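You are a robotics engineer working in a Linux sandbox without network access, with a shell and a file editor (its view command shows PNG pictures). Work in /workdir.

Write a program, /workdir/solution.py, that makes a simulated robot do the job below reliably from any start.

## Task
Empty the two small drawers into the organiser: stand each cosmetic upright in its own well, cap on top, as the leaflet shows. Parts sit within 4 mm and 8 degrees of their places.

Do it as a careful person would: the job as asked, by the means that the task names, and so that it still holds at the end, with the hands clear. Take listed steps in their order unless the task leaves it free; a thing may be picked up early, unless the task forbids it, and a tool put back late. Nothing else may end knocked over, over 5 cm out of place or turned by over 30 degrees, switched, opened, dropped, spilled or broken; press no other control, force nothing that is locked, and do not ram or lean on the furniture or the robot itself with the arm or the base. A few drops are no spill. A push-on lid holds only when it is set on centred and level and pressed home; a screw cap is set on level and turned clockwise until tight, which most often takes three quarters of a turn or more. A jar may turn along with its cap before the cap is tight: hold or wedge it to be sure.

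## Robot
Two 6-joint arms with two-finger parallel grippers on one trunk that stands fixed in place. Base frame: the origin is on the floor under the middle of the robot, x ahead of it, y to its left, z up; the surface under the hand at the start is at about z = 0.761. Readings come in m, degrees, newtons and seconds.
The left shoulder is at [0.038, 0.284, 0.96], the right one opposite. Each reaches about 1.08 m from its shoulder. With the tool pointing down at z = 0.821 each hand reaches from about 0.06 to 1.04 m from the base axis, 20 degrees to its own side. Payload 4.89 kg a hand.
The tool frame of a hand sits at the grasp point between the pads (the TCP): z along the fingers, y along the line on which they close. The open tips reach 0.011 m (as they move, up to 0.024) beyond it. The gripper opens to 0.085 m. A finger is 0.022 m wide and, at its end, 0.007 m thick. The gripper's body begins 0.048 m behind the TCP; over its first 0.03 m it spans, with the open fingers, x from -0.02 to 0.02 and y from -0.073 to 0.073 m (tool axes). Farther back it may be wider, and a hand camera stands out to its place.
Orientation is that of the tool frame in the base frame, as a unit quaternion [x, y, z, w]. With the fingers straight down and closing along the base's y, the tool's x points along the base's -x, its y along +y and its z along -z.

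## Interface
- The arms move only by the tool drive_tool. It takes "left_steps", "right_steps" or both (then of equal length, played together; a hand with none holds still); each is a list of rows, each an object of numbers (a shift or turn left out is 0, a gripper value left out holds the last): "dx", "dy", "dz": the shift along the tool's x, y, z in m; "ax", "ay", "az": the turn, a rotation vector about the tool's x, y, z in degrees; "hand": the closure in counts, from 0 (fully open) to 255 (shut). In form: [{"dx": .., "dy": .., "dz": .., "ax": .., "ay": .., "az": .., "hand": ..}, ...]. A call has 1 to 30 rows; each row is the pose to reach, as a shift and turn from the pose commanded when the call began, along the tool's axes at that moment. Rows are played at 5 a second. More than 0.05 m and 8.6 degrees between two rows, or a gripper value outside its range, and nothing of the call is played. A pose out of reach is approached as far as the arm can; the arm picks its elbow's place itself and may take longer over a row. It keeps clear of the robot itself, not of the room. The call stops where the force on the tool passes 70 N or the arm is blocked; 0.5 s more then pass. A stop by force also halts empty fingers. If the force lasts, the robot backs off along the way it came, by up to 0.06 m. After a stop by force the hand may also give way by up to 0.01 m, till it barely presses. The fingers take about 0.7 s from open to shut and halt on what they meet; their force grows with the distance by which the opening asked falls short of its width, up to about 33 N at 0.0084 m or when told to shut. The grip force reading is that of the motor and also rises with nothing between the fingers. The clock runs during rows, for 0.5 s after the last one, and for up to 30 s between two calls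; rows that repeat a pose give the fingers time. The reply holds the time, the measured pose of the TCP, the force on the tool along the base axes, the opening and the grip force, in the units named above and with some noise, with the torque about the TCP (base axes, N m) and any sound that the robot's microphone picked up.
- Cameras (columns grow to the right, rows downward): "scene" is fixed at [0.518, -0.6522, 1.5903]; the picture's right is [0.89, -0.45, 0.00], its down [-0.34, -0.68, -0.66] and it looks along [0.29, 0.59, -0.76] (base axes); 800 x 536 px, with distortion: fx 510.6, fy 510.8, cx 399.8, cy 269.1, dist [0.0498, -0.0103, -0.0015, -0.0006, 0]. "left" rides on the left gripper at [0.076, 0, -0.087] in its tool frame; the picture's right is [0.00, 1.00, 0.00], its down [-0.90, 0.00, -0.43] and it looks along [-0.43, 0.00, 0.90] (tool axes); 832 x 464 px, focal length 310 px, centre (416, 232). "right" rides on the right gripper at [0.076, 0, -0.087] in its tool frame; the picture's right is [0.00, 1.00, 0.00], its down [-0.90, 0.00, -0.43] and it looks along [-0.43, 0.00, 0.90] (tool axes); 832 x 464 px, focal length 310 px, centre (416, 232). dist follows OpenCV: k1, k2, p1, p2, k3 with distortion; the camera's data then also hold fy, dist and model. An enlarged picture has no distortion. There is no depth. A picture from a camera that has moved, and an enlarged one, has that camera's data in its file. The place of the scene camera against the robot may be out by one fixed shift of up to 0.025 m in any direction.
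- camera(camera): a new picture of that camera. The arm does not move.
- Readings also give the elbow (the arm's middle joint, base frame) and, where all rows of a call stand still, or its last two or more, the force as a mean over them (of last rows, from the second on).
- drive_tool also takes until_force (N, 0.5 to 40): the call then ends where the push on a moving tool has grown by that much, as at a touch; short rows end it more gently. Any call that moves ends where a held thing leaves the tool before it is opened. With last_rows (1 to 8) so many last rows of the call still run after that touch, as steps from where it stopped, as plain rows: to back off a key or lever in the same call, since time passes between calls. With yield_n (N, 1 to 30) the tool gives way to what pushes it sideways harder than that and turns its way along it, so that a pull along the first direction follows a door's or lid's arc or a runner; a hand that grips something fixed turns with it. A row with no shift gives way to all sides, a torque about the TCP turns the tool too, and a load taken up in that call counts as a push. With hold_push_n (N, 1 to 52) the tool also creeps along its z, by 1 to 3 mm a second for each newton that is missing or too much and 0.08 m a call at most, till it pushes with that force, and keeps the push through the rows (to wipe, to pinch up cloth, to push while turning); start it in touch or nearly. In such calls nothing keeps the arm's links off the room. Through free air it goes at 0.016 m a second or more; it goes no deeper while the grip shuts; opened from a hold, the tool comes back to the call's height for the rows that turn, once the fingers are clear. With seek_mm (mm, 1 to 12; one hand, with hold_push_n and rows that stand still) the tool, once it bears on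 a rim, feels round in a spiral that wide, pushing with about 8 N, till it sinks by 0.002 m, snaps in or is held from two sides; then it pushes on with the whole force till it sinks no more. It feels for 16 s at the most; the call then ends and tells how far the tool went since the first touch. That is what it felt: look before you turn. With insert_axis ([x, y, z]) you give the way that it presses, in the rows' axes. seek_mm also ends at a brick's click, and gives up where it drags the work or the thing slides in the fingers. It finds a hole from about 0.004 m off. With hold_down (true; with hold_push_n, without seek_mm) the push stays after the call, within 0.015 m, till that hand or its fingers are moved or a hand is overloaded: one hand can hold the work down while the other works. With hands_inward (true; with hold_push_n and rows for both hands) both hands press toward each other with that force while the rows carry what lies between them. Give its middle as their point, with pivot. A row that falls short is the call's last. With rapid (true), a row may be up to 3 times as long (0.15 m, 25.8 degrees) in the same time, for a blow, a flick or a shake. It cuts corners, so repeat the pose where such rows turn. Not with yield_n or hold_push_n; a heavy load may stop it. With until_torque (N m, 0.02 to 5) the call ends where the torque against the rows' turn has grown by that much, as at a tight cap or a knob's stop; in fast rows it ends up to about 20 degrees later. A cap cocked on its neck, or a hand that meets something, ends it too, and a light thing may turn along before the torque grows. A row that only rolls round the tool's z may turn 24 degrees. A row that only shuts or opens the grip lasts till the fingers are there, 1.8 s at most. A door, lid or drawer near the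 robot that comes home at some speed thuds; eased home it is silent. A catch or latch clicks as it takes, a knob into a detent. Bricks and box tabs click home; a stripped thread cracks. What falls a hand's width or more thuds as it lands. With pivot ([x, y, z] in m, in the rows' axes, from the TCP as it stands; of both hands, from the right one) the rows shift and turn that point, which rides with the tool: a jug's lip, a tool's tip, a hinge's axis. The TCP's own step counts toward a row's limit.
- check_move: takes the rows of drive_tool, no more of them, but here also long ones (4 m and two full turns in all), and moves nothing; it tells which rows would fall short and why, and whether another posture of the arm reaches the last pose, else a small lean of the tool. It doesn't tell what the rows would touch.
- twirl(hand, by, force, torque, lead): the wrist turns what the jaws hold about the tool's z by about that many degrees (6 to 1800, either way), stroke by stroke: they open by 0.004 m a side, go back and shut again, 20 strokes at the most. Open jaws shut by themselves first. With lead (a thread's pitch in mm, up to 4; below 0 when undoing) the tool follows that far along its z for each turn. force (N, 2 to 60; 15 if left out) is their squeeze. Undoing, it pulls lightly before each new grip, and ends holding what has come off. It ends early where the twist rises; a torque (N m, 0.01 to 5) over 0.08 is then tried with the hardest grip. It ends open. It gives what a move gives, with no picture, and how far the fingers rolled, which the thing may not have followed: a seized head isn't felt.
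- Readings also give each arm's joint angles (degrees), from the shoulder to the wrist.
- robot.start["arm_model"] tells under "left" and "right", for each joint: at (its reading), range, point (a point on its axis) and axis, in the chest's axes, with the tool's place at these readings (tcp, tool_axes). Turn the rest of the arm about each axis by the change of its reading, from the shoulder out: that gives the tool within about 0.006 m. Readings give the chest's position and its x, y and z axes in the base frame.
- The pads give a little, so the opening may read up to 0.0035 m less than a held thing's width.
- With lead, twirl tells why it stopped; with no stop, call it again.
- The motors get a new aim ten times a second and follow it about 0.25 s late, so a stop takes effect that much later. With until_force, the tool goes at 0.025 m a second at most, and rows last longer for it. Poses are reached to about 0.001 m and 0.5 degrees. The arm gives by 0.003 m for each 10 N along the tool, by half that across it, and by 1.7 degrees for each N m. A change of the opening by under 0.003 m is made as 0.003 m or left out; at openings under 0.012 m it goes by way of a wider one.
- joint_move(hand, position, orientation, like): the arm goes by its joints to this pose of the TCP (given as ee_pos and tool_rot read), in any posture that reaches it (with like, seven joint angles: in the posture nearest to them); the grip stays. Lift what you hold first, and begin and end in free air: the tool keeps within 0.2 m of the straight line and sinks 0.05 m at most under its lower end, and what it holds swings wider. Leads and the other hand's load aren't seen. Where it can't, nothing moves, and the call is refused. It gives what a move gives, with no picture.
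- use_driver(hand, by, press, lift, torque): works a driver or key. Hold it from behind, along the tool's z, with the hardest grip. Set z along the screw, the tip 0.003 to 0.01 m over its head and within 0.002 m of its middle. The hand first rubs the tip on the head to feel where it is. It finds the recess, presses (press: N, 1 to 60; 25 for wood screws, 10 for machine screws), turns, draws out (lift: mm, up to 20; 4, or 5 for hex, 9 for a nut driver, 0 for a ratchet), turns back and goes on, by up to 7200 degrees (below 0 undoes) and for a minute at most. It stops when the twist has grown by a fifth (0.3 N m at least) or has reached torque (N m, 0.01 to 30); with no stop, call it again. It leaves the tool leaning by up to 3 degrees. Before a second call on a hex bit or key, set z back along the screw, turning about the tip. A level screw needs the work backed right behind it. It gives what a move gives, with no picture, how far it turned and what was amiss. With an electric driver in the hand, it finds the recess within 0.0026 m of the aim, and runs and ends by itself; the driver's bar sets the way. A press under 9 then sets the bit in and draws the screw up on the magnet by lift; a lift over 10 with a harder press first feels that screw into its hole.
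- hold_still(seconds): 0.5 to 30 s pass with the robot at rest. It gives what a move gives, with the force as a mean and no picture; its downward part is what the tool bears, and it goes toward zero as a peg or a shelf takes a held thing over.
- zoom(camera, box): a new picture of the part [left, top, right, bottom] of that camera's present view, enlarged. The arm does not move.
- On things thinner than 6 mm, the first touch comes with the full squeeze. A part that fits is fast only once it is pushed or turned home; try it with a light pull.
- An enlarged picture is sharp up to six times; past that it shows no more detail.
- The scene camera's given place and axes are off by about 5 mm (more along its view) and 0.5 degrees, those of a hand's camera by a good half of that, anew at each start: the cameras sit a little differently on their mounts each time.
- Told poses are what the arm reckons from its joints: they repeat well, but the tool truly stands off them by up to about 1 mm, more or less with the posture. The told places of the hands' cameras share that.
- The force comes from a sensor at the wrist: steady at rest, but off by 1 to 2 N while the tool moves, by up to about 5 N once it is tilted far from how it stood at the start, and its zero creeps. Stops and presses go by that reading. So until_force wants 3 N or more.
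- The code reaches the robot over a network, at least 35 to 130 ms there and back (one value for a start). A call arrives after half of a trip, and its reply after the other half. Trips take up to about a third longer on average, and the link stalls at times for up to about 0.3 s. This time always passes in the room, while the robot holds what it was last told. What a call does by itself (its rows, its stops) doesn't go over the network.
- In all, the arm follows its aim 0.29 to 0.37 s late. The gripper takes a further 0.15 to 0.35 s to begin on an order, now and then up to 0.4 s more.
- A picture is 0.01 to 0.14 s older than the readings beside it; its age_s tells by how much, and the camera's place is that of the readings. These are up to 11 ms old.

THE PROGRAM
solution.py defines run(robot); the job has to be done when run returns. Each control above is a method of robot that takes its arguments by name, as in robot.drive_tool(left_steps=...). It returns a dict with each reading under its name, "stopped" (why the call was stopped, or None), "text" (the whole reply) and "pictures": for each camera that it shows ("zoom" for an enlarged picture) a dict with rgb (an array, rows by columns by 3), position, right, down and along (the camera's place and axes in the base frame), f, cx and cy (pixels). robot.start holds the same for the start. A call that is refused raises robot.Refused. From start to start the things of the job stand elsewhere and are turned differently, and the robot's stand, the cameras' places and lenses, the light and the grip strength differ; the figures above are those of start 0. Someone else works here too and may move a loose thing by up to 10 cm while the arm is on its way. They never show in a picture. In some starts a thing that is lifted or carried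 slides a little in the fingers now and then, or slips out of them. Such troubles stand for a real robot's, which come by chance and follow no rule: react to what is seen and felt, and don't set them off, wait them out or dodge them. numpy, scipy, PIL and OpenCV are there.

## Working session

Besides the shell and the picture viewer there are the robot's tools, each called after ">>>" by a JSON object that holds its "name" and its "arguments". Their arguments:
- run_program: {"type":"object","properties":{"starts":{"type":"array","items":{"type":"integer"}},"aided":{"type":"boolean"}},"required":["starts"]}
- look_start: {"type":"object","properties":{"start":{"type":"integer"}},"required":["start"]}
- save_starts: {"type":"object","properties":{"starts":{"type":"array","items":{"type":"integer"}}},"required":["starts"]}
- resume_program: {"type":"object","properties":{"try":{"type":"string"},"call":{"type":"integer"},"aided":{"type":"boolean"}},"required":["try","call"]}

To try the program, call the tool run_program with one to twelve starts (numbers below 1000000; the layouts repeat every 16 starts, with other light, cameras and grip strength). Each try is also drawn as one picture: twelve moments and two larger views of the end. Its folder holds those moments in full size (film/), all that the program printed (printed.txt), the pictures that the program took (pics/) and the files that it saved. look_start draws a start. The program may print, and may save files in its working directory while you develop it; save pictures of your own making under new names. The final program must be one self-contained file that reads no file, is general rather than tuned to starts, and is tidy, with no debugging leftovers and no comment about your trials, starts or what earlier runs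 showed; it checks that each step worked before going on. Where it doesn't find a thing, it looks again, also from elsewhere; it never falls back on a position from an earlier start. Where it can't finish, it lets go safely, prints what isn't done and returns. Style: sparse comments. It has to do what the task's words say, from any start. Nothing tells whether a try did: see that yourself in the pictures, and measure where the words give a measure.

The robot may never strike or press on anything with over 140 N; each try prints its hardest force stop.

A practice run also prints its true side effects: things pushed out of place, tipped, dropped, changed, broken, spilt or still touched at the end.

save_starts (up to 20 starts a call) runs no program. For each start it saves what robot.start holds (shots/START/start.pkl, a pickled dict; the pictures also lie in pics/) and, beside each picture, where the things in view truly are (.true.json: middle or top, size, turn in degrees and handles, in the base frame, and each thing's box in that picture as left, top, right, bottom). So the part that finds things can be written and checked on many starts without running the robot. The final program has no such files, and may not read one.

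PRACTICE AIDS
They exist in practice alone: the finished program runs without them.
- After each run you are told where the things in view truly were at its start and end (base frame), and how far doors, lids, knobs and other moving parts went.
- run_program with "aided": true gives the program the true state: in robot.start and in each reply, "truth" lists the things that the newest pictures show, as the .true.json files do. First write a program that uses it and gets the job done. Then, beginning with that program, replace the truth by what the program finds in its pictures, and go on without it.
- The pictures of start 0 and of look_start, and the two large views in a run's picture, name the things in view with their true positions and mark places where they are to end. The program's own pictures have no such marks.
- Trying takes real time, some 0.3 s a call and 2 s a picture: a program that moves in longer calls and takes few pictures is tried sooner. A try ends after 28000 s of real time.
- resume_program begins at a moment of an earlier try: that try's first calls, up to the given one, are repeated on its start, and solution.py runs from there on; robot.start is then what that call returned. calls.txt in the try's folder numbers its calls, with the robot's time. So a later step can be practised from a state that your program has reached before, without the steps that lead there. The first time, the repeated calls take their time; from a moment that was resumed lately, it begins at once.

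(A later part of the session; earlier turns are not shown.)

```bash
cd /workdir && cat src/0_head.py src/1_geom.py src/2_items.py src/3_arm.py
```

```text
"""Empty the two drawers into the cosmetics organiser, as the leaflet shows.

Poses are 4x4 matrices in the base frame. A cosmetic's own frame sits in the middle of
its foot with z toward the cap; the organiser's sits under its middle with x to the back.
"""
from collections import namedtuple
from functools import cached_property, lru_cache
from itertools import product

import cv2
import numpy as np
from scipy.optimize import least_squares
from scipy.spatial.transform import Rotation

MM = 0.001
DEG = np.pi / 180
UP = np.array([0.0, 0.0, 1.0])
RANDOM = np.random.default_rng(0)
# ---------------------------------------------------------------- geometry

def dot(a, b):
    return np.einsum("...i,...i->...", a, b)


def norm(v):
    return np.sqrt(dot(v, v))


def unit(v):
    v = np.asarray(v, float)
    return v / (norm(v)[..., None] + 1e-12)


def vectors(*parts):
    return np.stack(np.broadcast_arrays(*parts), -1).astype(float)


def grid(*axes):
    return [a.ravel() for a in np.meshgrid(*axes, indexing="ij")]


def pose_of(axes, place):
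    axes, place = np.asarray(axes), np.asarray(place)
    pose = np.zeros(np.broadcast_shapes(axes.shape[:-2], place.shape[:-1]) + (4, 4))
    pose[..., :3, :3], pose[..., :3, 3], pose[..., 3, 3] = axes, place, 1
    return pose


def turn(rotvec):
    rotvec = np.asarray(rotvec, float)
    axes = Rotation.from_rotvec(rotvec.reshape(-1, 3)).as_matrix()
    return pose_of(axes.reshape(rotvec.shape[:-1] + (3, 3)), np.zeros(3))


def shift(x, y, z):
    return pose_of(np.eye(3), vectors(x, y, z))


def yaw(angle):
    return turn(vectors(0, 0, angle))


def pitch(angle):
    return turn(vectors(0, angle, 0))


def motion(step):
    """The pose made of a shift and a rotation vector, six numbers in all."""
    return pose_of(turn(step[..., 3:])[..., :3, :3], step[..., :3])


def rotvec_of(pose):
    return Rotation.from_matrix(pose[..., :3, :3]).as_rotvec()


def inverse(pose):
    axes = np.swapaxes(pose[..., :3, :3], -1, -2)
    return pose_of(axes, -(axes @ pose[..., :3, 3:])[..., 0])


def origin(pose):
    return pose[..., :3, 3]


def axis(pose):
    return pose[..., :3, 2]


def moved(pose, by):
    return pose_of(pose[..., :3, :3], origin(pose) + by)


def apply(pose, points):
    return points @ np.swapaxes(pose[..., :3, :3], -1, -2) + pose[..., None, :3, 3]


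def lean(pose):
    return np.arccos(np.clip(pose[..., 2, 2], -1, 1))


def heading(vector):
    return np.arctan2(vector[..., 1], vector[..., 0])


def apart(a, b):
    """The distance and the angle between two poses."""
    change = inverse(a) @ b
    return norm(origin(change)), norm(rotvec_of(change))


def unspun(pose, like):
    """The pose turned about its own z, so that its x comes nearest to that of like."""
    y = unit(np.cross(axis(pose), like[..., :3, 0]))
    return pose_of(np.stack([np.cross(y, axis(pose)), y, axis(pose)], -1), origin(pose))


# A box whose four upright edges are rounded, up to a cylinder.
Solid = namedtuple("Solid", "pose half rounding")


def block(pose, x, y, z, rounding=0.0):
    spans = np.array([x, y, z], float)
    return Solid(pose @ shift(*spans.mean(1)), np.ptp(spans, axis=1) / 2, rounding)


def clearance(balls, solids, enough=0.03):
    """The least gap, up to enough, between each set of balls (x, y, z, radius) and the solids."""
    flat = balls.reshape(-1, 4)
    gaps = np.full(len(flat), float(enough))
    low, high = (flat[:, :3] - flat[:, 3:] - enough).T.copy(), (flat[:, :3] + flat[:, 3:] + enough).T.copy()
    for solid in solids:
        middle, size = origin(solid.pose)[:, None], np.abs(solid.pose[:3, :3]) @ solid.half[:, None]
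        near = np.flatnonzero(((low < middle + size) & (high > middle - size)).all(0))
        out = np.abs((flat[near, :3] - origin(solid.pose)) @ solid.pose[:3, :3]) - solid.half
        x, y, z = out[:, 0] + solid.rounding, out[:, 1] + solid.rounding, out[:, 2]
        side = corner_distance(x, y) - solid.rounding
        gaps[near] = np.minimum(gaps[near], corner_distance(side, z) - flat[near, 3])
    return gaps.reshape(balls.shape[:-1]).min(-1)


def distance_to(points, solids, enough):
    return clearance(np.insert(points, 3, 0, -1)[..., None, :], solids, enough)


def corner_distance(a, b):
    return np.hypot(np.maximum(a, 0), np.maximum(b, 0)) + np.minimum(np.maximum(a, b), 0)


def place_balls(pose, balls):
    centres = apply(pose, balls[..., :3])
    return np.concatenate([centres, np.broadcast_to(balls[..., 3:], centres.shape[:-1] + (1,))], -1)


def hidden(points, eye, solids):
    """Which points have one of the solids between them and the eye."""
    result = np.zeros(np.broadcast_shapes(points.shape, eye.shape)[:-1], bool)
    for solid in solids:
        start = (points - origin(solid.pose)) @ solid.pose[:3, :3]
        ray = (eye - origin(solid.pose)) @ solid.pose[:3, :3] - start + 1e-12
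        a, b = (-solid.half - start) / ray, (solid.half - start) / ray
        start, ray = start[..., :2], ray[..., :2]
        radius = norm(solid.half[:2] - solid.rounding) + solid.rounding
        nearest = -dot(start, ray) / dot(ray, ray)
        within = np.sqrt(np.maximum(nearest ** 2 + (radius ** 2 - dot(start, start)) / dot(ray, ray), 0))
        enter = np.maximum(np.minimum(a, b).max(-1), nearest - within)
        leave = np.minimum(np.maximum(a, b).min(-1), nearest + within)
        result |= (enter < leave) & (enter > 0) & (enter < 1)
    return result


def optimise(score, start, spread, rounds=12, count=120, about=np.zeros(3)):
    """Cross-entropy search for the best pose near start; spread is per base axis, shift and turn."""
    pivot = origin(start @ shift(*about))

    def posed(steps):
        return moved(motion(steps * spread) @ moved(start, -pivot), pivot)

    mean, cover = np.zeros(6), np.eye(6)
    weights = np.log(16.5 / np.arange(1, 17))
    weights /= weights.sum()
    for _ in range(rounds):
        steps = mean + RANDOM.standard_normal((count, 6)) @ np.linalg.cholesky(cover).T
        steps[0] = mean
        best = steps[np.argsort(-score(posed(steps)))[:len(weights)]]
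        mean, previous = weights @ best, mean
        best = best - (mean + previous) / 2
        cover = 0.35 * cover + 0.65 * (best.T * weights) @ best + 1e-8 * np.eye(6)
    found = posed(mean)
    return found, float(score(found[None])[0])
# ---------------------------------------------------------------- what the things are like

ROUGH_HEIGHT = 0.765
PITCH, TIERS = 0.054, (0.056, 0.041, 0.026)
WELL_DEPTH, WELL_PLAY, CHAMFER = 0.021, 0.001, 0.0012
DRAWER_HALF, WALL = (0.13, 0.12), 0.007
DRAWER_FLOOR, DRAWER_RIM, DRAWER_FRONT = 0.005, 0.033, 0.041
BOARD_HALF, BOARD_THICKNESS = (0.16, 0.41), 0.006
LEAFLET_HALF = (0.149, 0.21)

# Hue in degrees and saturation.
COLOURS = {
    "pink": (339, 0.41), "teal": (189, 0.57), "lime": (81, 0.68), "navy": (222, 0.44),
    "mint": (149, 0.54), "lilac": (263, 0.48), "apricot": (21, 0.7), "brick": (6, 0.67),
    "blue": (211, 0.8), "pale blue": (211, 0.41), "yellow": (50, 0.9), "pale yellow": (46, 0.38),
    "red": (4, 0.82), "pale red": (3, 0.36), "rose": (330, 0.19)}


def rectangle(half_x, half_y, count):
    share = (np.arange(count) + 0.5) / count * 2 - 1
    points = [vectors(s * half_x, share * half_y, 0) for s in (1, -1)]
    points += [vectors(share * half_x, s * half_y, 0) for s in (1, -1)]
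    outward = np.repeat([[1.0, 0, 0], [-1, 0, 0], [0, 1, 0], [0, -1, 0]], count, 0)
    return np.vstack(points), outward


def outline(half):
    """Sixteen points round a circle or an oblong, and the way out at each."""
    if half[0] != half[1]:
        return rectangle(*half, 4)
    angles = (np.arange(16) + 0.5) * np.pi / 8
    outward = vectors(np.cos(angles), np.sin(angles), 0)
    return half[0] * outward, outward


class Part:
    """A round or oblong stretch of a cosmetic, given in mm; top is the radius that it tapers to."""

    def __init__(self, low, high, half, colour=None, top=None):
        self.low, self.high, self.colour = low * MM, high * MM, colour
        self.half = np.ones(2) * half * MM
        self.taper = 1 if top is None else top / half
        self.rounding = self.half[0] if np.isscalar(half) else 2 * MM

    def solid(self, pose, inset=0.0, taper=1.0):
        x, y = self.half * taper - inset
        return block(pose, (-x, x), (-y, y), (self.low + inset, self.high - inset), self.rounding * taper - inset)

    def at(self, points, share):
        """Points of the part's section, moved that share of the way up."""
        return points * (1 + share * (self.taper - 1)) + (self.low + share * (self.high - self.low)) * UP


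class Item:
    """A cosmetic: its well, its rough shape, and the parts by which it is recognised, the plainest first."""

    def __init__(self, name, row, column, shape, looks, droop=0.0):
        self.name, self.shape, self.looks, self.droop = name, shape, looks, droop
        self.well = np.array([(1 - row) * PITCH, (1.5 - column) * PITCH, TIERS[row] - WELL_DEPTH])
        self.half, self.length = shape[0].half, shape[-1].high
        self.round = self.half[0] == self.half[1]
        self.flip = shift(0, 0, self.length) @ pitch(np.pi)

    def solids(self, pose):
        return [part.solid(pose) for part in self.shape]

    def balls(self, pose):
        balls = [(0, 0, z, part.half.max()) for part in self.shape
                 for z in np.linspace(part.low + 0.6 * part.half.max(), part.high - 0.6 * part.half.max(), 5)]
        return place_balls(pose, np.array(balls))

    def like(self, pose, other):
        """Of the poses that look the same as this one, the nearest to the other."""
        if self.round:
            return unspun(pose, other)
        return pose if pose[:3, 0] @ other[:3, 0] > 0 else pose @ yaw(np.pi)

    def middle(self, pose):
        return origin(pose) + axis(pose) * self.length / 2

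    def corners(self, pose, margin=0.0):
        x, y = self.half + margin
        return apply(pose, vectors(*grid((-x, x), (-y, y), (-margin, self.length + margin))))

    def lowest(self, pose):
        up = pose[..., 2, :3]
        drops = [np.abs(up[..., :2]) @ (part.half - part.rounding) + part.rounding * norm(up[..., :2])
                 - np.minimum(part.low * up[..., 2], part.high * up[..., 2]) for part in self.shape]
        return pose[..., 2, 3] - np.max(drops, 0)

    def resting(self, count):
        """The ways in which it can stand or lie, in that many directions."""
        around = yaw(np.arange(count) * 2 * np.pi / count)
        ways = [around[:1] if self.round else around[:count // 2], around @ pitch(np.pi / 2 + self.droop)]
        ways.append(pitch(np.pi)[None] if self.round else ways[1] @ yaw(np.pi / 2))
        return np.concatenate(ways)


def cologne(colour):
    return ([Part(0, 72, (9, 16)), Part(72, 99, 8.4)],
            [Part(8.5, 68, (7, 14.1), colour), Part(0.5, 71, (8.7, 15.7), "glass"), Part(72, 98.6, 8.4, colour)])


def varnish(colour):
    return ([Part(0, 33, 12), Part(33, 78, 7.3)],
            [Part(4.5, 27.7, 10.9, colour), Part(27.7, 33, 10.9, colour, top=7.5), Part(2.2, 28.6, 12, "glass"),
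             Part(37, 77.2, 7.6, "black", top=6.8)], 6 * DEG)


def balm(colour):
    return ([Part(0, 76, 9.3)],
            [Part(0.1, 21.7, 9.3, colour), Part(21.7, 51.9, 9.45, "pale " + colour), Part(51.9, 75.6, 9.3, "rose")])


# In the order of the leaflet's steps; rows count from the back and columns from the left.
ITEMS = [
    Item("lotus cologne", 0, 1, *cologne("pink")),
    Item("lime roll-on", 0, 0, [Part(0, 91, 21.8)],
         [Part(44, 89.5, 21.8, "lime", top=20.4), Part(2.2, 44, 21.8, "lime")]),
    Item("night cream jar", 0, 3, [Part(0, 45, 21.8)], [Part(30.4, 44.8, 21.6, "navy"), Part(2.5, 30.4, 21.6, "grey")]),
    Item("vetiver cologne", 0, 2, *cologne("teal")),
    Item("mint nail varnish", 1, 1, *varnish("mint")),
    Item("lilac nail varnish", 1, 0, *varnish("lilac")),
    Item("musk oil roller", 1, 3, [Part(0, 66, 10.9)],
         [Part(5.9, 38.3, 11.2, "ribbed"), Part(0.6, 5.9, 10.5, "black"), Part(38.3, 41.3, 11.2),
          Part(44.7, 64.7, 8.9, "ribbed")]),
    Item("apricot nail varnish", 1, 2, *varnish("apricot")),
    Item("blueberry lip balm", 2, 1, *balm("blue")),
    Item("banana lip balm", 2, 0, *balm("yellow")),
    Item("brick lipstick", 2, 3, [Part(0, 66, 9.2)],
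         [Part(0.2, 7.1, 9.2, "brick"), Part(7.1, 28, 9.2, "black"), Part(28, 59.4, 9.2, "black"), Part(59.4, 66, 9.2)]),
    Item("melon lip balm", 2, 2, *balm("red"))]
# ---------------------------------------------------------------- arms

FULL_OPENING = 0.0853


class Trouble(Exception):
    """A step did not work out."""


def tip_reach(opening):
    return np.interp(opening, [0, 0.022, 0.035, 0.052, 0.07, FULL_OPENING],
                     [0.0245, 0.0243, 0.0235, 0.0212, 0.0168, 0.011])


def finger_balls(opening):
    """Both fingers as balls in the tool frame."""
    # Across, out from the pad's face, back from the tip and radius, in mm.
    finger = [(x, y, 1, 1) for x in (-10, 10) for y in (1, 6)]
    finger += [(0, 3.5, 4, 3.5)] + [(x, 3, z, 3.5) for x in (-8, 8) for z in (4, 11, 18, 26, 34)]
    finger += [(x, 6.5, z, 7) for x in (-5, 5) for z in (12, 20, 28, 36)]
    finger += [(x, y, z, 8) for x in (-11, 0, 11) for y, z in ((8, 44), (16, 47), (24, 50))]
    balls = np.array(finger) * MM
    balls[:, 1] += opening / 2
    balls[:, 2] = tip_reach(opening) - balls[:, 2]
    knuckle = np.array([0, balls[-1, 1], balls[-1, 2], 0.011])
    elbow = np.array([0, 0.042 + 0.1 * opening, -0.055 - 0.35 * opening, 0.013])
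    links = [ball + [x, 0, 0, 0] for ball in np.linspace(knuckle, elbow, 4)[1:] for x in (-0.008, 0.008)]
    balls = np.vstack([balls, links])
    return np.vstack([balls, balls * [1, -1, 1, 1]])


# The gripper's body, its camera and the box opposite, as balls in the tool frame.
BODY_BALLS = MM * np.array(
    [(x, y, -59, 11.5) for x in (-10, 0, 10) for y in (-24, -12, 0, 12, 24)]
    + [(0, y, -84, 29) for y in (-16, 16)] + [(0, 0, z, 41) for z in (-110, -135, -160)]
    + [(83, 0, -100, 23), (55, 0, -112, 15)]
    + [(-45, y, z, 20) for y in (-10, 10) for z in (-95, -122)])


class Arm:
    """One arm, kept in the elbow-up posture in which it starts."""

    def __init__(self, robot, side):
        self.robot, self.side = robot, side
        self.inward = 1 if side == "right" else -1
        self.mirror = np.array([1, self.inward, 1])
        model = robot.start["arm_model"][side]
        point, hinge = np.array(model["point"]), np.array(model["axis"])
        self.base = point[0] + robot.start["chest position"]
        self.upper = norm(np.cross(point[3] - point[1], hinge[1]))
        self.fore = norm(np.cross(point[4] - point[3], hinge[1]))
        self.offset = abs((point[5] - point[0]) @ hinge[1])
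        self.wrist = abs((point[6] - point[5]) @ hinge[5])
        self.hand = abs((model["tcp"] - point[5]) @ hinge[6])
        self.limits = (np.delete(model["range"], 2, 0) + [5, -5]) * DEG
        self.limits[4] = 20 * DEG, 160 * DEG
        self.read(robot.start)
        self.asked = self.opening

    def read(self, reply):
        axes = Rotation.from_quat(reply[f"{self.side}_tool_rot"]).as_matrix()
        self.pose = pose_of(axes, reply[f"{self.side}_ee_pos"])
        self.opening = reply[f"{self.side}_width"]
        self.force = np.array(reply[f"{self.side}_ft_force"])

    def joints(self, pose):
        z, x = axis(pose) * self.mirror, pose[..., :3, 0] * self.mirror
        centre = (origin(pose) - self.base) * self.mirror - self.hand * z
        pan = heading(centre) - np.arcsin(np.minimum(1, self.offset / norm(centre[..., :2])))
        out = vectors(np.cos(pan), np.sin(pan), 0)
        across = np.cross(UP, out)
        link = unit(np.cross(z, across))
        end = centre - self.wrist * link
        r, h = dot(end, out), end[..., 2]
        bend = (r * r + h * h - self.upper ** 2 - self.fore ** 2) / (2 * self.upper * self.fore)
        elbow = np.arccos(np.clip(bend, -1, 1))
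        lift = np.arctan2(r, h) - np.arctan2(self.fore * np.sin(elbow), self.upper + self.fore * np.cos(elbow))
        nod = lift + elbow - np.arctan2(-link[..., 2], dot(link, out))
        swing = np.arccos(np.clip(dot(z, across), -1, 1))
        roll = np.arctan2(dot(np.cross(x, link), z), -dot(link, x))
        return vectors(pan, lift, elbow, nod, swing, roll)

    def skeleton(self, joints):
        """The tool's pose, and the points at which the arm bends."""
        pan, lift, elbow, nod, swing, roll = np.moveaxis(joints, -1, 0)[..., None]
        out = vectors(np.cos(pan[..., 0]), np.sin(pan[..., 0]), 0)
        across = np.cross(UP, out)

        def ray(angle):
            return np.sin(angle) * out + np.cos(angle) * UP

        link = ray(lift + elbow - nod + np.pi / 2)
        z = np.cos(swing) * across - np.sin(swing) * ray(lift + elbow - nod)
        x = -np.cos(roll) * link - np.sin(roll) * np.cross(z, link)
        bones = [self.upper * ray(lift), self.fore * ray(lift + elbow), self.offset * across,
                 self.wrist * link, self.hand * z]
        points = self.base + np.cumsum(bones, 0) * self.mirror
        x, z = x * self.mirror, z * self.mirror
        return pose_of(np.stack([x, np.cross(z, x), z], -1), points[-1]), points

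    def slack(self, pose):
        """How far the joints stay from their limits; below zero the pose is out of reach."""
        joints = self.joints(pose)
        return np.minimum(joints - self.limits[:, 0], self.limits[:, 1] - joints).min(-1)

    def link_balls(self, pose):
        points = self.skeleton(self.joints(pose))[1]
        shares = (np.linspace(0, 1, 11), (-0.15, 0.3, 0.6), (-0.25, 0.2, 0.6), (-0.1, 0.05, 0.2))
        centres = np.stack([a + (b - a) * share for a, b, along in zip(points, points[1:], shares)
                            for share in along], -2)
        return np.concatenate([centres, np.full(centres.shape[:-1] + (1,), 0.05)], -1)

    def balls(self, pose, opening):
        hand = place_balls(pose, np.vstack([finger_balls(opening), BODY_BALLS]))
        return np.concatenate([hand, self.link_balls(pose)], -2)

    def solids(self, pose):
        balls = np.vstack([self.link_balls(pose), place_balls(pose, BODY_BALLS[-6:])])
        around = [Solid(shift(*ball[:3]), np.full(3, ball[3] + 0.015), ball[3]) for ball in balls]
        return around + [block(pose, (-0.055, 0.055), (-0.09, 0.09), (-0.19, 0.04))]

    def sweep(self, start, goal):
        """Poses, a row apart, that turn as evenly moving joints would and go as straight as the reach allows."""
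        a, b = self.joints(start), self.joints(goal)
        count = 1
        while True:
            swung = self.skeleton(np.linspace(a, b, count + 1))[0]
            bow = np.linspace(origin(start), origin(goal), count + 1) - origin(swung)
            options = moved(swung, np.linspace(1, 0, 5)[:, None, None] * bow)
            slack = self.slack(options).min(1)
            poses = options[np.argmax(slack >= min(slack[-1] - DEG, 20 * DEG))]
            distances, angles = apart(poses[:-1], poses[1:])
            excess = max(distances.max() / 0.03, angles.max() / (7 * DEG))
            if excess <= 1:
                return np.concatenate([poses[1:-1], goal[None]])
            count = max(count + 1, int(count * excess))

    def line(self, goal, step=0.015, start=None):
        start = self.pose if start is None else start
        change = inverse(start) @ goal
        whole = np.r_[origin(change), rotvec_of(change)]
        count = int(max(norm(whole[:3]) / step, norm(whole[3:]) / (4 * DEG))) + 1
        return start @ motion(np.linspace(0, 1, count + 1)[1:, None] * whole)

    def drive(self, poses, opening=None, **options):
        """Play the poses and settle at the last one. Returns why the arm stopped early, if it did."""
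        poses = np.concatenate([poses, poses[-1:]])
        grip = {}
        if opening is not None:
            self.asked = opening
            grip = {"hand": int(np.clip(round(255 * (1 - opening / FULL_OPENING)), 0, 255))}
        for part in np.array_split(poses, -(-len(poses) // 30)):
            steps = inverse(self.pose) @ part
            numbers = np.hstack([origin(steps), rotvec_of(steps) / DEG]).tolist()
            rows = [dict(zip(("dx", "dy", "dz", "ax", "ay", "az"), row), **grip) for row in numbers]
            reply = self.robot.drive_tool(**{f"{self.side}_steps": rows}, **options)
            self.read(reply)
            if reply["stopped"]:
                return reply["stopped"]
        return None

    def set_opening(self, opening):
        self.drive(np.array([self.pose] * 2), opening)
```

```bash
cd /workdir && rm -rf runs/013_*/pics; cat src/4_view.py src/5_fixtures.py
```

```text
# ---------------------------------------------------------------- pictures

EDGE_WAYS = 12


def blurred(image, sigma):
    if sigma < 5:
        return cv2.GaussianBlur(image, (0, 0), sigma)
    return cv2.pyrUp(blurred(cv2.pyrDown(image), sigma / 2), dstsize=image.shape[1::-1])


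def sample(image, pixels):
    spots = np.asarray(pixels, np.float32).reshape(-1, pixels.shape[-2], 2)
    values = [cv2.remap(image, spots[i:i + 30000], None, cv2.INTER_LINEAR, borderMode=cv2.BORDER_REPLICATE)
              for i in range(0, len(spots), 30000)]
    return np.concatenate(values).reshape(pixels.shape[:-1] + image.shape[2:])


def told_pose(picture):
    axes = np.stack([picture["right"], picture["down"], picture["along"]], 1)
    return pose_of(Rotation.from_matrix(axes).as_matrix(), picture["position"])


class Camera:
    def __init__(self, robot, name, arm=None):
        self.robot, self.name, self.arm = robot, name, arm
        self.first = robot.start["pictures"][name]
        self.size = np.array(self.first["rgb"].shape[1::-1], float)
        self.seat = told_pose(self.first) if arm is None else inverse(arm.pose) @ told_pose(self.first)
        self.mount_error = np.zeros(6)
        self.mount_doubt = np.repeat([0.003, 0.3 * DEG] if arm else [0.012, 0.5 * DEG], 3) * [1, 1, 2, 1, 1, 1]
        self.white = np.ones(3, np.float32)

    def pose(self):
        return (self.arm.pose @ self.seat if self.arm else self.seat) @ motion(self.mount_error)

    def pixels(self, points):
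        local = apply(inverse(self.pose()), points)
        flat = np.clip(local[:, :2] / np.maximum(local[:, 2:], 0.01), -3, 3)
        flat *= 1 + self.first.get("dist", [0])[0] * dot(flat, flat)[:, None]
        return flat * self.first["f"] + [self.first["cx"], self.first["cy"]]

    def sees(self, points, balls):
        """The share of the points that are in view and that no ball hides."""
        eye = origin(self.pose())
        ahead = unit(points - eye) @ (balls[:, :3] - eye).T
        aside = norm(balls[:, :3] - eye) ** 2 - ahead ** 2
        blocked = (aside < balls[:, 3] ** 2) & (ahead > balls[:, 3]) & (ahead < norm(points - eye)[:, None])
        pixels = self.pixels(points)
        return (((pixels > 0) & (pixels < self.size)).all(1) & ~blocked.any(1)).mean()

    def box(self, points):
        """The part of the camera's view that holds the points, or None if they are out of it."""
        size, pixels = self.size, self.pixels(points)
        low, high = np.maximum(pixels.min(0), 0), np.minimum(pixels.max(0), size)
        if (high - low < 8).any():
            return None
        half = size / 2 * np.clip(((high - low) / size).max(), 1 / 6, 1)
        middle = np.clip((low + high) / 2, half, size - half)
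        return np.clip(np.r_[middle - half, middle + half].round(), 0, np.tile(size, 2)).astype(int).tolist()


class View:
    """One picture, with the balls of the robot that may stand in front of things."""

    def __init__(self, camera, picture, balls):
        self.camera, self.rgb, self.balls = camera, np.asarray(picture["rgb"]), balls
        self.told = told_pose(picture)
        self.focal = np.array([picture["f"], picture.get("fy", picture["f"])])
        self.centre = np.array([picture["cx"], picture["cy"]]) - 0.5
        self.size = np.array(self.rgb.shape[1::-1])
        self.mount()

    def mount(self):
        self.pose = self.told @ motion(self.camera.mount_error)

    @property
    def eye(self):
        return origin(self.pose)

    def project(self, points, pose=None):
        pose = self.pose if pose is None else pose
        local = (points - origin(pose)) @ pose[:3, :3]
        return self.centre + self.focal * local[..., :2] / np.maximum(local[..., 2:], 0.005)

    def project_from(self, poses, points):
        """Where points appear that are given in the frame of each pose."""
        local = np.float32(inverse(self.pose) @ poses)
        x, y, z = np.moveaxis(local[:, :3, :3] @ np.swapaxes(np.float32(points), -1, -2) + local[:, :3, 3:], 1, 0)
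        z = np.maximum(z, 0.005)
        return np.stack([float(c) + float(f) * u / z for c, f, u in zip(self.centre, self.focal, (x, y))], -1)

    def ray(self, pixel):
        return unit(vectors(*np.moveaxis((pixel - self.centre) / self.focal, -1, 0), 1) @ self.pose[:3, :3].T)

    def at_height(self, pixel, height):
        ray = self.ray(pixel)
        return self.eye + ray * ((height - self.eye[2]) / np.minimum(ray[..., 2], -0.01))[..., None]

    def scale(self, point):
        """Pixels to the metre at that point."""
        return self.focal[0] / max((point - self.eye) @ axis(self.pose), 0.05)

    def across(self, points, tangents):
        """Where edges through the points appear, and their normals in the picture."""
        pixels = self.project(points)
        along = unit(self.project(points + 1e-4 * tangents) - pixels)
        return pixels, vectors(along[..., 1], -along[..., 0])

    @cached_property
    def depth(self):
        """How far each pixel sees before it meets the robot."""
        depth = np.full(self.rgb.shape[:2], 9, np.float32)
        balls = self.balls[(self.balls[:, :3] - self.eye) @ axis(self.pose) > self.balls[:, 3]]
        distances = norm(balls[:, :3] - self.eye) - balls[:, 3]
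        sight = unit(balls[:, None, :3] - self.eye)
        side = unit(np.cross(sight, self.pose[:3, 1]))
        ring = outline((1, 1))[0]
        rims = ring[:, :1] * side + ring[:, 1:2] * np.cross(sight, side)
        shapes = self.project(balls[:, None, :3] + (balls[:, None, 3:] + 0.0015) * rims)
        for i in np.argsort(-distances):
            cv2.fillConvexPoly(depth, np.clip(shapes[i], -9999, 9999).astype(np.int32), float(distances[i]))
        depth[:2] = depth[-2:] = depth[:, :2] = depth[:, -2:] = 0
        return depth

    def free(self, point):
        """A mask of the pixels in which the robot hides nothing as far away as the point."""
        return (self.depth > norm(point - self.eye)).astype(np.float32)

    def shows(self, points, solids):
        column, row = np.moveaxis(np.clip(self.project(points), 0, self.size - 1).round().astype(int), -1, 0)
        return (self.depth[row, column] > norm(points - self.eye)) & ~hidden(points, self.eye, solids)

    @cached_property
    def logs(self):
        return np.log(blurred(self.rgb.astype(np.float32), 0.8) + 12)

    @cached_property
    def whiteness(self):
        return self.logs.min(2)

    @cached_property
    def woodness(self):
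        return self.logs[..., 0] - self.logs[..., 2]

    @cached_property
    def edge_gaps(self):
        """Quarter pixels to the nearest edge, in one map below the other for each direction of edge."""
        image = np.sqrt(blurred(self.rgb.astype(np.float32), 1.1) + 8)
        dx, dy = (cv2.Sobel(image, cv2.CV_32F, *order, scale=100) for order in ((1, 0), (0, 1)))
        facing = np.arctan2(2 * dot(dx, dy), dot(dx, dx) - dot(dy, dy))
        size = np.sqrt(dot(dx, dx) + dot(dy, dy))
        grain = max(np.percentile(size[::3, ::3], 35), 10)
        edges = cv2.Canny(np.int16(size * np.cos(facing / 2)), np.int16(size * np.sin(facing / 2)),
                          2.4 * grain, 4.5 * grain, L2gradient=True) > 0
        gaps = [cv2.distanceTransform(np.uint8(~edges | (np.cos(facing - angle) < 0.75)), cv2.DIST_L2, 3)
                for angle in np.arange(EDGE_WAYS, dtype=np.float32) * 2 * np.pi / EDGE_WAYS]
        return np.vstack([cv2.convertScaleAbs(gap, alpha=4) for gap in gaps])

    @cached_property
    def hsv(self):
        hue, saturation, value = cv2.split(cv2.cvtColor(
            blurred(self.rgb.astype(np.float32), 1) / np.float32(self.camera.white), cv2.COLOR_RGB2HSV))
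        return hue, saturation * value / (value + 4), value

    def likeness(self, colour, near):
        """For each pixel, from 0 to 1, how well it goes with the colour."""
        hue, saturation, value = self.hsv
        if colour == "black":
            return 1 / (1 + np.square(np.square(value / 45)))
        if colour == "grey":
            return np.exp(-np.square(saturation / 0.3)) * np.clip(value / 40 - 1, 0, 1)
        if colour == "ribbed":
            size = max(MM * self.scale(near), 1)
            ripple = np.abs(blurred(self.whiteness, 0.3 * size) - blurred(self.whiteness, size))
            dull = blurred(np.clip(3 - saturation / 0.17, 0, 1), size)
            return np.clip(blurred(ripple * dull, 1.5 * size) / 0.07 - 0.25, 0, 1)
        usual_hue, usual_saturation = COLOURS[colour]
        off = 180 - np.abs(180 - np.abs(hue - usual_hue))
        return np.exp(-np.square(off * usual_saturation / 8) - np.square((saturation / usual_saturation - 1) / 0.4))
# ---------------------------------------------------------------- organiser, drawers and leaflet

# Points on edges, the way across each toward its darker side, and the way along it.
Edges = namedtuple("Edges", "points outward along")


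def edges_of(points, outward):
    return Edges(points, outward, np.cross(outward, UP))


def organiser_edges():
    """The rims of the wells, then the outline of the tiers, and how many of them are rims."""
    points, outward = [], []
    for item in ITEMS:
        rim, normals = outline(item.half + WELL_PLAY + CHAMFER)
        points.append(rim + item.well + WELL_DEPTH * UP)
        outward.append(-normals)
    rims = sum(map(len, points))
    border, normals = rectangle(1.5 * PITCH, 2 * PITCH, 24)
    border[:, 2] = np.take(TIERS, np.clip((1.5 - border[:, 0] / PITCH).astype(int), 0, 2))
    return edges_of(np.vstack(points + [border]), np.vstack(outward + [normals])), rims


def organiser_solids(pose):
    return [block(pose, ((0.5 - row) * PITCH, (1.5 - row) * PITCH), (-2 * PITCH, 2 * PITCH), (0, top))
            for row, top in enumerate(TIERS)]


def drawer_walls(pose):
    x, y = DRAWER_HALF
    height = (-DRAWER_FLOOR, DRAWER_RIM)
    walls = [block(pose, (s * x, s * (x + WALL)), (-y - WALL, y + WALL), height) for s in (1, -1)]
    walls += [block(pose, (-x, x), (s * y, s * (y + WALL)), height) for s in (1, -1)]
    return walls + [block(pose, (-x - 0.018, -x - 0.004), (-y - 0.01, y + 0.01), (-DRAWER_FLOOR, DRAWER_FRONT)),
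                    block(pose, (-x - 0.033, -x - 0.018), (-0.008, 0.008), (0.011, 0.027))]


def leaflet_solids(pose):
    """The leaflet, the chest that it stands on, and the chest's handles."""
    x, y = LEAFLET_HALF
    foot = shift(*origin(pose @ shift(-x, 0, 0))) @ yaw(heading(pose[:3, 1]) - np.pi / 2)
    return [block(pose, (-x, x), (-y, y), (-0.004, 0.002)), block(foot, (0, 0.2), (-y, y), (-0.005, 0.002)),
            block(foot, (0.025, 0.3), (-0.175, 0.175), (-0.2, 0)), block(foot, (-0.005, 0.03), (-0.06, 0.06), (-0.13, 0))]


def drawer_edges(pose, eye):
    """Where the lining ends, as seen from the eye: at a far wall's foot or a near wall's rim."""
    points, outward = rectangle(*DRAWER_HALF, 16)
    near = dot(apply(inverse(pose), eye[None]) - points, outward) > 0
    points[:, 2] = near * np.where(outward[:, 0] < 0, DRAWER_FRONT, DRAWER_RIM)
    return edges_of(points, -outward)


def contrast_score(views, channel, edges_in, reach, near):
    """A score for poses: how surely the channel falls across the edges, within reach of them."""
    prepared = [(view, blurred(getattr(view, channel), max(0.5, 0.5 * reach * view.scale(near))),
                 view.free(near), edges_in(view)) for view in views]

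    def score(poses):
        total = seen = whole = 0
        for view, image, free, edges in prepared:
            inner = view.project(apply(poses, edges.points - reach * edges.outward))
            outer = view.project(apply(poses, edges.points + reach * edges.outward))
            weight = sample(free, inner) * sample(free, outer)
            total = total + (weight * np.tanh((sample(image, inner) - sample(image, outer)) / 0.35)).sum(-1)
            seen, whole = seen + weight.sum(-1), whole + len(edges.points)
        return total / (0.8 * seen + 0.2 * whole)

    return score


def align(views, channel, edges_in, guesses, spread, reaches):
    """The best of the guesses, refined from coarse to fine, and its score."""
    near = origin(guesses).mean(0)
    scores = [contrast_score(views, channel, edges_in, reach, near) for reach in reaches]
    rating = np.concatenate([scores[0](part) for part in np.array_split(guesses, len(guesses) // 2000 + 1)])
    results = []
    for _ in range(3):
        pose = guesses[rating.argmax()]
        rating[norm(origin(guesses) - origin(pose)) < 0.03] = -np.inf
        for score, reach in zip(scores, reaches):
            pose, value = optimise(score, pose, np.array(spread) * reach / reaches[0], rounds=10, count=90)
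        results.append((pose, value))
    return max(results, key=lambda result: result[1])


def guess_organiser(views):
    edges, rims = organiser_edges()
    border = Edges(*(part[rims + 1::3] for part in edges))
    x, y, angle = grid(np.arange(0.6, 1.1, 0.015), np.arange(-0.5, 0.5, 0.015), np.arange(-30, 31, 10) * DEG)
    return align(views, "whiteness", lambda view: border, shift(x, y, ROUGH_HEIGHT) @ yaw(angle),
                 [0.01, 0.01, 0, 0, 0, 5 * DEG], (0.014, 0.008))[0]


def find_drawer(views, organiser, side):
    x, y, angle = grid(np.arange(-0.25, 0.15, 0.015), side * np.arange(0.23, 0.45, 0.015),
                       np.arange(-24, 25, 8) * DEG)
    guesses = organiser @ shift(x, y, DRAWER_FLOOR) @ yaw(angle)
    spread = [0.01, 0.01, 0, 0, 0, 4 * DEG]
    rough = align(views, "woodness", lambda view: drawer_edges(guesses[len(guesses) // 2], view.eye),
                  guesses, spread, (0.012, 0.006))[0]
    return align(views, "woodness", lambda view: drawer_edges(rough, view.eye),
                 rough[None], spread, (0.008, 0.004, 0.002))


def find_leaflet(views, organiser):
    edges = edges_of(*rectangle(*LEAFLET_HALF, 10))
    x, y, z, angle, slope = RANDOM.uniform([0.15, -0.2, 0.15, -25 * DEG, 45 * DEG],
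                                           [0.40, 0.2, 0.35, 25 * DEG, 75 * DEG], (20000, 5)).T
    guesses = organiser @ shift(x, y, z) @ yaw(angle) @ pitch(-slope)
    return align(views, "whiteness", lambda view: edges, guesses,
                 [0.02, 0.02, 0.02, 3 * DEG, 6 * DEG, 6 * DEG], (0.025, 0.012, 0.006, 0.003))


def match_organiser(view, camera_pose, organiser, reach, solids):
    """Pair the organiser's edges with those in the picture, within reach pixels."""
    edges, rims = organiser_edges()
    points = apply(organiser, edges.points)
    pixels = view.project(points, camera_pose)
    normals = view.across(points, edges.along @ organiser[:3, :3].T)[1]
    # A chamfer shows as two edges close together.
    lower = view.project(apply(organiser, edges.points + CHAMFER * (edges.outward - UP)), camera_pose)
    gap = np.maximum(dot(lower - pixels, normals), 0) * (np.arange(len(points)) < rims)
    offsets = np.arange(-reach, reach + 0.01, 0.2)

    def fall(at):
        before, after = (sample(view.whiteness, pixels[:, None] + (at + s)[..., None] * normals[:, None])
                         for s in (-0.7, 0.7))
        return np.sqrt(np.maximum(np.exp(before) - np.exp(after), 0))

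    strength = fall(offsets[None]) + fall(offsets + gap[:, None])
    best = strength.argmax(1)
    visible = view.shows(points, solids)
    good = visible & (strength.max(1) > 3) & (best > 0) & (best < len(offsets) - 1)
    found = pixels + offsets[best, None] * normals
    return edges.points[good], found[good], normals[good], int(visible.sum())


def misfit(view, camera_pose, organiser, match):
    points, found, normals, _ = match
    return dot(view.project(apply(organiser, points), camera_pose) - found, normals)


def register(view, organiser, doubt, solids=()):
    """Fit the organiser to one picture, given the doubt in its pose.

    Returns the pose that it seems to have, the matched edges and the share of edges that agree.
    """
    scale = view.scale(origin(organiser))
    step = np.zeros(6)
    for reach in np.geomspace(max(3 * MM * scale, 4), 2.5, 4):
        match = match_organiser(view, view.pose, organiser @ motion(step * doubt), reach, solids)

        def residuals(s):
            return np.r_[misfit(view, view.pose, organiser @ motion(s * doubt), match), s]

        step = least_squares(residuals, step, loss="cauchy", f_scale=reach / 3, max_nfev=15).x
    pose = organiser @ motion(step * doubt)
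    agreeing = (np.abs(misfit(view, view.pose, pose, match)) < max(0.8, 0.4 * MM * scale)).sum()
    return pose, match, agreeing / max(match[3], 30)


def acquire(view, guess, reach):
    """The organiser's rough pose in a picture, from a guess that may be out by reach."""
    edges = Edges(*(part[::2] for part in organiser_edges()[0]))
    span = np.arange(-reach, reach + MM, 0.005)
    x, y, angle = grid(span, span, 4 * span[::2])
    return align([view], "whiteness", lambda _: edges, guess @ shift(x, y, 0) @ yaw(angle),
                 [0.005, 0.005, 0.005, 0, 0, 2 * DEG], (0.005, 0.003))[0]


def calibrate(matches, organiser):
    """Solve for the organiser's pose and for how each camera sits on its mount."""
    cameras = list(dict.fromkeys(view.camera for view, _ in matches))

    def unpack(numbers):
        errors = {c: numbers[4 + 6 * i:10 + 6 * i] * c.mount_doubt for i, c in enumerate(cameras)}
        return organiser @ shift(*numbers[:3] * MM) @ yaw(numbers[3] * DEG), errors

    def residuals(numbers):
        pose, errors = unpack(numbers)
        return np.concatenate([misfit(view, view.told @ motion(errors[view.camera]), pose, match)
                               for view, match in matches] + [numbers[4:] * 0.2] * 25)

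    fit = least_squares(residuals, np.zeros(4 + 6 * len(cameras)), loss="soft_l1", f_scale=0.5)
    pose, errors = unpack(fit.x)
    for camera, error in errors.items():
        camera.mount_error = error
    for view, _ in matches:
        view.mount()
    return pose


def balance(view, organiser):
    """Take the camera's white from the organiser's top."""
    row, y = grid(np.arange(3), np.array([-1.1, -0.9, -0.1, 0.1, 0.9, 1.1]) * PITCH)
    points = np.vstack([vectors((1 - row + x) * PITCH, y, np.take(TIERS, row)) for x in (-0.4, 0.4)])
    pixels = view.project(apply(organiser, points))
    colours = sample(blurred(view.rgb.astype(np.float32), 2), pixels)
    usable = (colours.max(1) < 245) & (colours.min(1) > 70) & (sample(view.free(origin(organiser)), pixels) > 0.9)
    return colours[usable] / colours[usable].mean(1, keepdims=True)
```

```bash
cd /workdir && cat src/6_find.py
```

```text
# ---------------------------------------------------------------- finding the cosmetics

Find = namedtuple("Find", "pose merit")


def best_first(finds):
    return sorted(finds, key=lambda find: -find.merit)


def edge_marks(part, eyes):
    """Points on a part's rims and flanks as seen from each eye, and the piece of edge that each stands for."""
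    ring, outward = outline(part.half)
    shares = np.linspace(0, 1, 2 * int((part.high - part.low) / 0.005) + 3)[1::2]
    points = [part.at(ring, share) for share in (0, 1)]
    pieces = [np.cross(outward, UP) * 0.12 * part.half.sum()] * 2
    for side in (1, -1):
        angle = heading(eyes) + side * np.arccos(np.minimum(part.rounding / norm(eyes[..., :2]), 1))
        out = vectors(np.cos(angle), np.sin(angle), 0)
        flank = np.sign(out) * np.r_[part.half - part.rounding, 0] + part.rounding * out
        points += [part.at(flank, share) for share in shares]
        pieces += [(part.at(flank, 1) - part.at(flank, 0)) / len(shares)] * len(shares)
    return [np.hstack([np.broadcast_to(a, (len(eyes),) + a.shape[-2:]) for a in marks]) for marks in (points, pieces)]


def skin_marks(part):
    """Points on a part's surface, and normals as long as the area that each stands for."""
    ring, outward = outline(part.half)
    side = outward * (part.high - part.low) * part.half.sum() * np.pi / 32
    end = np.tile(UP * part.half.prod() * np.pi / 4, (4, 1))
    points = [part.at(ring, share) for share in (0.25, 0.75)] + [part.at(0.6 * ring[::4], share) for share in (0, 1)]
    return np.vstack(points), np.vstack([side, side, -end, end])


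class Evidence:
    """What one picture says for poses of one cosmetic near a given place.

    Its state is "loose", "held" or "seated". Only while it is loose do the ribs of a mirror finish show for sure.
    """

    def __init__(self, view, item, near, solids, state):
        self.view, self.item, self.solids = view, item, solids
        self.scale = view.scale(near)
        self.looks = [part for part in item.looks if state != "seated" or part.high > WELL_DEPTH + 0.003]
        self.key = self.looks[0].colour
        self.maps = {colour: view.likeness(colour, near)
                     for colour in {part.colour for part in self.looks} - {None, "glass"}}
        if state != "loose" and self.key == "ribbed":
            for likeness in self.maps.values():
                likeness[:] = 1
        self.opaque = [part.solid(np.eye(4), 0.3 * MM, part.taper) for part in item.looks if part.colour != "glass"]

    def spots(self):
        """Pixels in the middle of patches of the key colour, the plainest first."""
        size = 0.55 * self.looks[0].half.max() * self.scale
        heat = blurred(self.maps[self.key], size) - 0.7 * blurred(self.maps[self.key], 4 * size)
        peaks = (heat == cv2.dilate(heat, np.ones((2 * int(2 * size) + 1,) * 2))) & (heat > 0.08)
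        return np.argwhere(peaks)[np.argsort(-heat[peaks]), ::-1]

    def judge(self, poses, reach):
        """A function that rates poses close to these: sums of agreement and of weight for each kind of mark."""
        view = self.view
        eyes = apply(inverse(poses), view.eye[None])
        solids = in_sight(self.solids, self.item.middle(poses), view.eye, 0.6 * self.item.length)

        def weights(points, amount):
            amount = amount * ~hidden(points, eyes, self.opaque)
            return amount * view.shows(apply(poses, points), solids) / (amount.sum(-1, keepdims=True) + 1e-9)

        def gather(marks, parts, along):
            colours = np.concatenate([[part.colour] * mark[0].shape[-2] for part, mark in zip(parts, marks)])
            return [np.concatenate(column, along) for column in zip(*marks)] + [colours]

        points, pieces, edge_colours = gather([edge_marks(part, eyes) for part in self.looks], self.looks, 1)
        normals = np.cross(pieces, unit(points - eyes))
        edge_weights = weights(points, norm(normals) * np.where(edge_colours == "glass", 0.5, 1))
        points, normals, edge_weights, edge_colours = (
            np.compress(edge_weights.any(0) | (np.arange(len(edge_colours)) == 0), marks, min(marks.ndim - 1, 1))
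            for marks in (points, normals, edge_weights, edge_colours))
        across = (view.project_from(poses, points + unit(normals) * max(reach, 1.2 * MM))
                  - view.project_from(poses, points))
        layer = np.float32(vectors(0, (heading(across) * EDGE_WAYS / np.pi).round() % EDGE_WAYS * view.size[1]))
        key = edge_colours == self.key
        painted = [part for part in self.looks if part.colour in self.maps]
        skin, areas, colours = gather([skin_marks(part) for part in painted], painted, 0)
        facing = np.maximum(dot(unit(areas), unit(eyes - skin)), 0)
        skin_weights = weights(skin, norm(areas) * facing ** 2)
        kinds = [edge_weights, edge_weights[:, key], skin_weights, skin_weights * (colours == self.key)]

        def rate(poses):
            pixels = view.project_from(poses, points)
            gaps = sample(view.edge_gaps, pixels + layer) / max(4 * reach * self.scale, 4)
            inner, outer = (sample(self.maps[self.key], pixels[:, key] + s * across[:, key]) for s in (1, -1))
            pixels = view.project_from(poses, skin)
            paint = np.zeros(pixels.shape[:-1])
            for colour, likeness in self.maps.items():
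                paint[:, colours == colour] = sample(likeness, pixels[:, colours == colour])
            values = [1 / (1 + gaps ** 2), np.abs(inner - outer), paint, paint]
            return np.array([np.broadcast_arrays(dot(value, kind), kind.sum(-1)) for value, kind in zip(values, kinds)])

        return rate


def in_sight(solids, points, eye, margin):
    """Those of the solids that come near a line from the eye to one of the points."""
    lines = eye + (points - eye) * np.linspace(0.6, 1, 9)[:, None, None]
    return [solid for solid in solids if distance_to(lines, [solid], margin).min() < margin]


def merit(evidence, poses, reach):
    """A score from 0 to 1 for poses close to these, over all pictures."""
    judges = [piece.judge(poses, reach) for piece in evidence]

    def score(poses):
        sums = sum(judge(poses) for judge in judges)
        edges, key_edges, paint, key_paint = sums[:, 0] / (sums[:, 1] + np.array([[0.08], [0.02], [0.04], [0.01]]))
        edges = edges * np.minimum(0.5 + 0.5 * sums[0, 1], 1)
        return (0.8 * edges + 0.2 * key_edges) ** 0.6 * (0.1 + 0.45 * paint + 0.45 * key_paint) ** 0.4

    return score


def climb(evidence, poses, count):
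    """Nudge each pose along the table toward a better score, and keep that many of the best."""
    item, score = evidence[0].item, merit(evidence, poses, 0.002)
    lengthwise = axis(poses) * [1, 1, 0] * (item.looks[0].high - item.looks[0].low)
    rating = score(poses)
    for size in np.geomspace(1, 0.4, 8):
        x, y, along, angle = RANDOM.standard_normal((4, len(poses))) * size
        middle = item.middle(poses)
        trial = moved(shift(0.004 * x, 0.004 * y, 0) @ yaw(4 * DEG * angle) @ moved(poses, -middle),
                      middle + 0.25 * along[:, None] * lengthwise)
        tried = score(trial)
        poses, rating = np.where((tried > rating)[:, None, None], trial, poses), np.maximum(tried, rating)
    best = np.argsort(-rating)[:count]
    return poses[best], rating[best]


def refine(evidence, pose, spread, reaches, cost=lambda poses: 0):
    """The best pose near this one, from coarse to fine."""
    item = evidence[0].item

    def settled(poses):
        return unspun(poses, pose) if item.round else poses

    for level, reach in enumerate(reaches):
        score = merit(evidence, pose[None], reach)
        pose = settled(optimise(lambda poses: score(settled(poses)) - cost(poses), pose, np.array(spread) / 3 ** level,
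                                rounds=9, count=120 if level else 300, about=UP * item.length / 2)[0])
    return Find(pose, float(merit(evidence, pose[None], 0.0007)(pose[None])[0]))


def fit_in_hand(evidence, expected, pads):
    """The pose of a held cosmetic, which may have slid or turned between the pads."""
    item = evidence[0].item
    held = inverse(pads) @ expected

    def unlikely(poses):
        change = inverse(pads) @ poses @ inverse(held)
        across, along = origin(change)[:, 1], norm(origin(change)[:, ::2])
        skew, swivel = norm(change[:, 1, ::2]), change[:, 0, 2]
        return (0.005 * ((across / 0.0015) ** 2 + (skew / (1.5 * DEG)) ** 2)
                + 0.012 * np.log1p((along / 0.004) ** 2 + (swivel / (4 * DEG)) ** 2))

    span = np.arange(-0.016, 0.017, 0.004)
    x, z, angle = grid(span, span, np.arange(-30, 31, 5) * DEG)
    slides = pads @ shift(x, 0, z) @ pitch(angle) @ held
    rating = merit(evidence, slides, 0.0015)(slides) - unlikely(slides)
    finds = [refine(evidence, pose, np.repeat([0.0015, 2 * DEG], 3), (0.001, 0.0004), unlikely)
             for pose in [expected, *slides[np.argsort(-rating)[:3]]]]
    return max(finds, key=lambda find: find.merit - unlikely(find.pose[None])[0])


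class Table:
    """What is known of the table and of the things on it."""

    def __init__(self, organiser):
        self.organiser, self.board = organiser, organiser @ shift(-0.078, 0, 0)
        self.drawers, self.where = {}, {}
        # Until the table is mapped, the hands stay well above it and in front of the leaflet.
        self.furniture = [block(organiser, (-0.32, 0.6), (-1, 1), (-0.1, 0.11)),
                          block(organiser, (0.1, 0.6), (-1, 1), (0, 0.6))]

    def spot(self, x, y, z=0.0):
        return origin(self.organiser @ shift(x, y, z))

    def region(self, x, y, z=(0.0, 0.06)):
        return self.spot(*grid(x, y, z))

    def seat(self, item):
        return self.organiser @ shift(*item.well)

    def seated(self, item):
        if item not in self.where:
            return False
        pose, seat = self.where[item], self.seat(item)
        return norm(item.middle(pose) - item.middle(seat)) < 0.004 and apart(item.like(pose, seat), seat)[1] < 8 * DEG

    def floors(self):
        x, y = BOARD_HALF
        floors = [block(self.board, (-0.3, 0.8), (-1.2, 1.2), (-0.2, -BOARD_THICKNESS)),
                  block(self.board, (-x, x), (-y, y), (-0.05, 0))]
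        x, y = DRAWER_HALF
        return floors + [block(pose, (-x, x), (-y, y), (-0.05, 0)) for pose in self.drawers.values()]

    def fixtures(self):
        return organiser_solids(self.organiser) + [wall for pose in self.drawers.values() for wall in drawer_walls(pose)]

    def things(self, but=None):
        return [solid for item, pose in self.where.items() if item is not but for solid in item.solids(pose)]

    def obstacles(self, but=None):
        return self.fixtures() + self.furniture + self.things(but)

    def support(self, points):
        """The height of the surface under each point."""
        heights = np.full(points.shape[:-1], self.board[2, 3] - BOARD_THICKNESS)
        for solid in self.floors() + organiser_solids(self.organiser):
            over = (np.abs((points - origin(solid.pose)) @ solid.pose[:3, :2]) < solid.half[:2]).all(-1)
            heights = np.where(over, np.maximum(heights, solid.pose[2, 3] + solid.half[2]), heights)
        return heights

    def put(self, item, poses):
        return moved(poses, (self.support(item.middle(poses)) - item.lowest(poses))[..., None] * UP)

    def has_room(self, item, poses):
        spine = item.balls(poses)[..., :3]
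        return distance_to(spine, self.fixtures() + self.things(item), 0.01).min(-1) > 0.002

    def covers(self, points):
        x, y, _ = apply(inverse(self.board), points).T
        return (x > -0.25) & (x < 0.29) & (np.abs(y) < 0.56)

    def guesses(self, evidence):
        """Resting poses that would explain the patches of the cosmetic's key colour."""
        view, item, key = evidence.view, evidence.item, evidence.item.looks[0]
        pixels = evidence.spots()
        pixels = pixels[self.covers(view.at_height(pixels, self.board[2, 3] + 0.02))][:6, None]
        ways = item.resting(24)
        height = np.full((len(pixels), len(ways)), self.board[2, 3] + 0.02)
        to_key = axis(ways) * (0.4 * key.low + 0.6 * key.high)
        for _ in range(3):
            poses = self.put(item, moved(ways, view.at_height(pixels, height) - to_key))
            height = (origin(poses) + to_key)[..., 2]
        return poses.reshape(-1, 4, 4)

    def evidence(self, item, views, near, state="loose"):
        return [Evidence(view, item, near, self.fixtures() + self.things(item), state) for view in views]

    def locate(self, item, views, near):
        """Likely poses of the cosmetic in the pictures, the best first."""
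        evidence = self.evidence(item, views, near)
        if not evidence:
            return []
        last = self.put(item, self.where.get(item, self.board))
        poses = np.concatenate([[last]] + [self.guesses(piece) for piece in evidence])
        for count in (150, 50):
            poses, rating = climb(evidence, poses, count)
        rating[~self.has_room(item, poses)] = 0
        finds = []
        least = max(0.7 * rating.max(), 0.2)
        while len(finds) < 5 and rating.max() >= least:
            pose = poses[rating.argmax()]
            rating[(norm(origin(poses) - origin(pose)) < 0.008) & (axis(poses) @ axis(pose) > 0.9)
                   & (item.round | (np.abs(poses[:, :3, 0] @ pose[:3, 0]) > 0.8))] = 0
            finds.append(refine(evidence, pose, [0.003, 0.003, 0, 0, 0, 5 * DEG], (0.001,)))
        finds = best_first(finds)
        return [self.polish(evidence, find.pose) for find in finds[:1]] + finds[1:]

    def in_well(self, item, views, seat):
        """How well the pictures bear out that the cosmetic stands at that seat."""
        evidence = self.evidence(item, views, item.middle(seat), "seated")

        def play(poses):
            return np.maximum(norm(item.middle(poses) - item.middle(seat)) / 0.003 - 1, 0)

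        return refine(evidence, seat, np.repeat([0.0005, 1 * DEG], 3), (0.0007,), play).merit if evidence else 0

    def polish(self, evidence, pose):
        """Fit a resting pose finely, and let it lean if the pictures clearly say so."""
        item = evidence[0].item
        flat = refine(evidence, pose, [0.001, 0.001, 0, 0, 0, 1.5 * DEG], (0.0005,))
        if sum(piece.view.shows(item.corners(pose), piece.solids).any() for piece in evidence) < 2:
            return flat
        floor = self.support(item.corners(pose)).min() - 0.001
        free = refine(evidence, flat.pose, np.repeat([0.002, 7 * DEG], 3), (0.0015, 0.0006),
                      lambda poses: 50 * np.maximum(floor - item.lowest(poses), 0))
        return free if free.merit > flat.merit + 0.04 else flat
```

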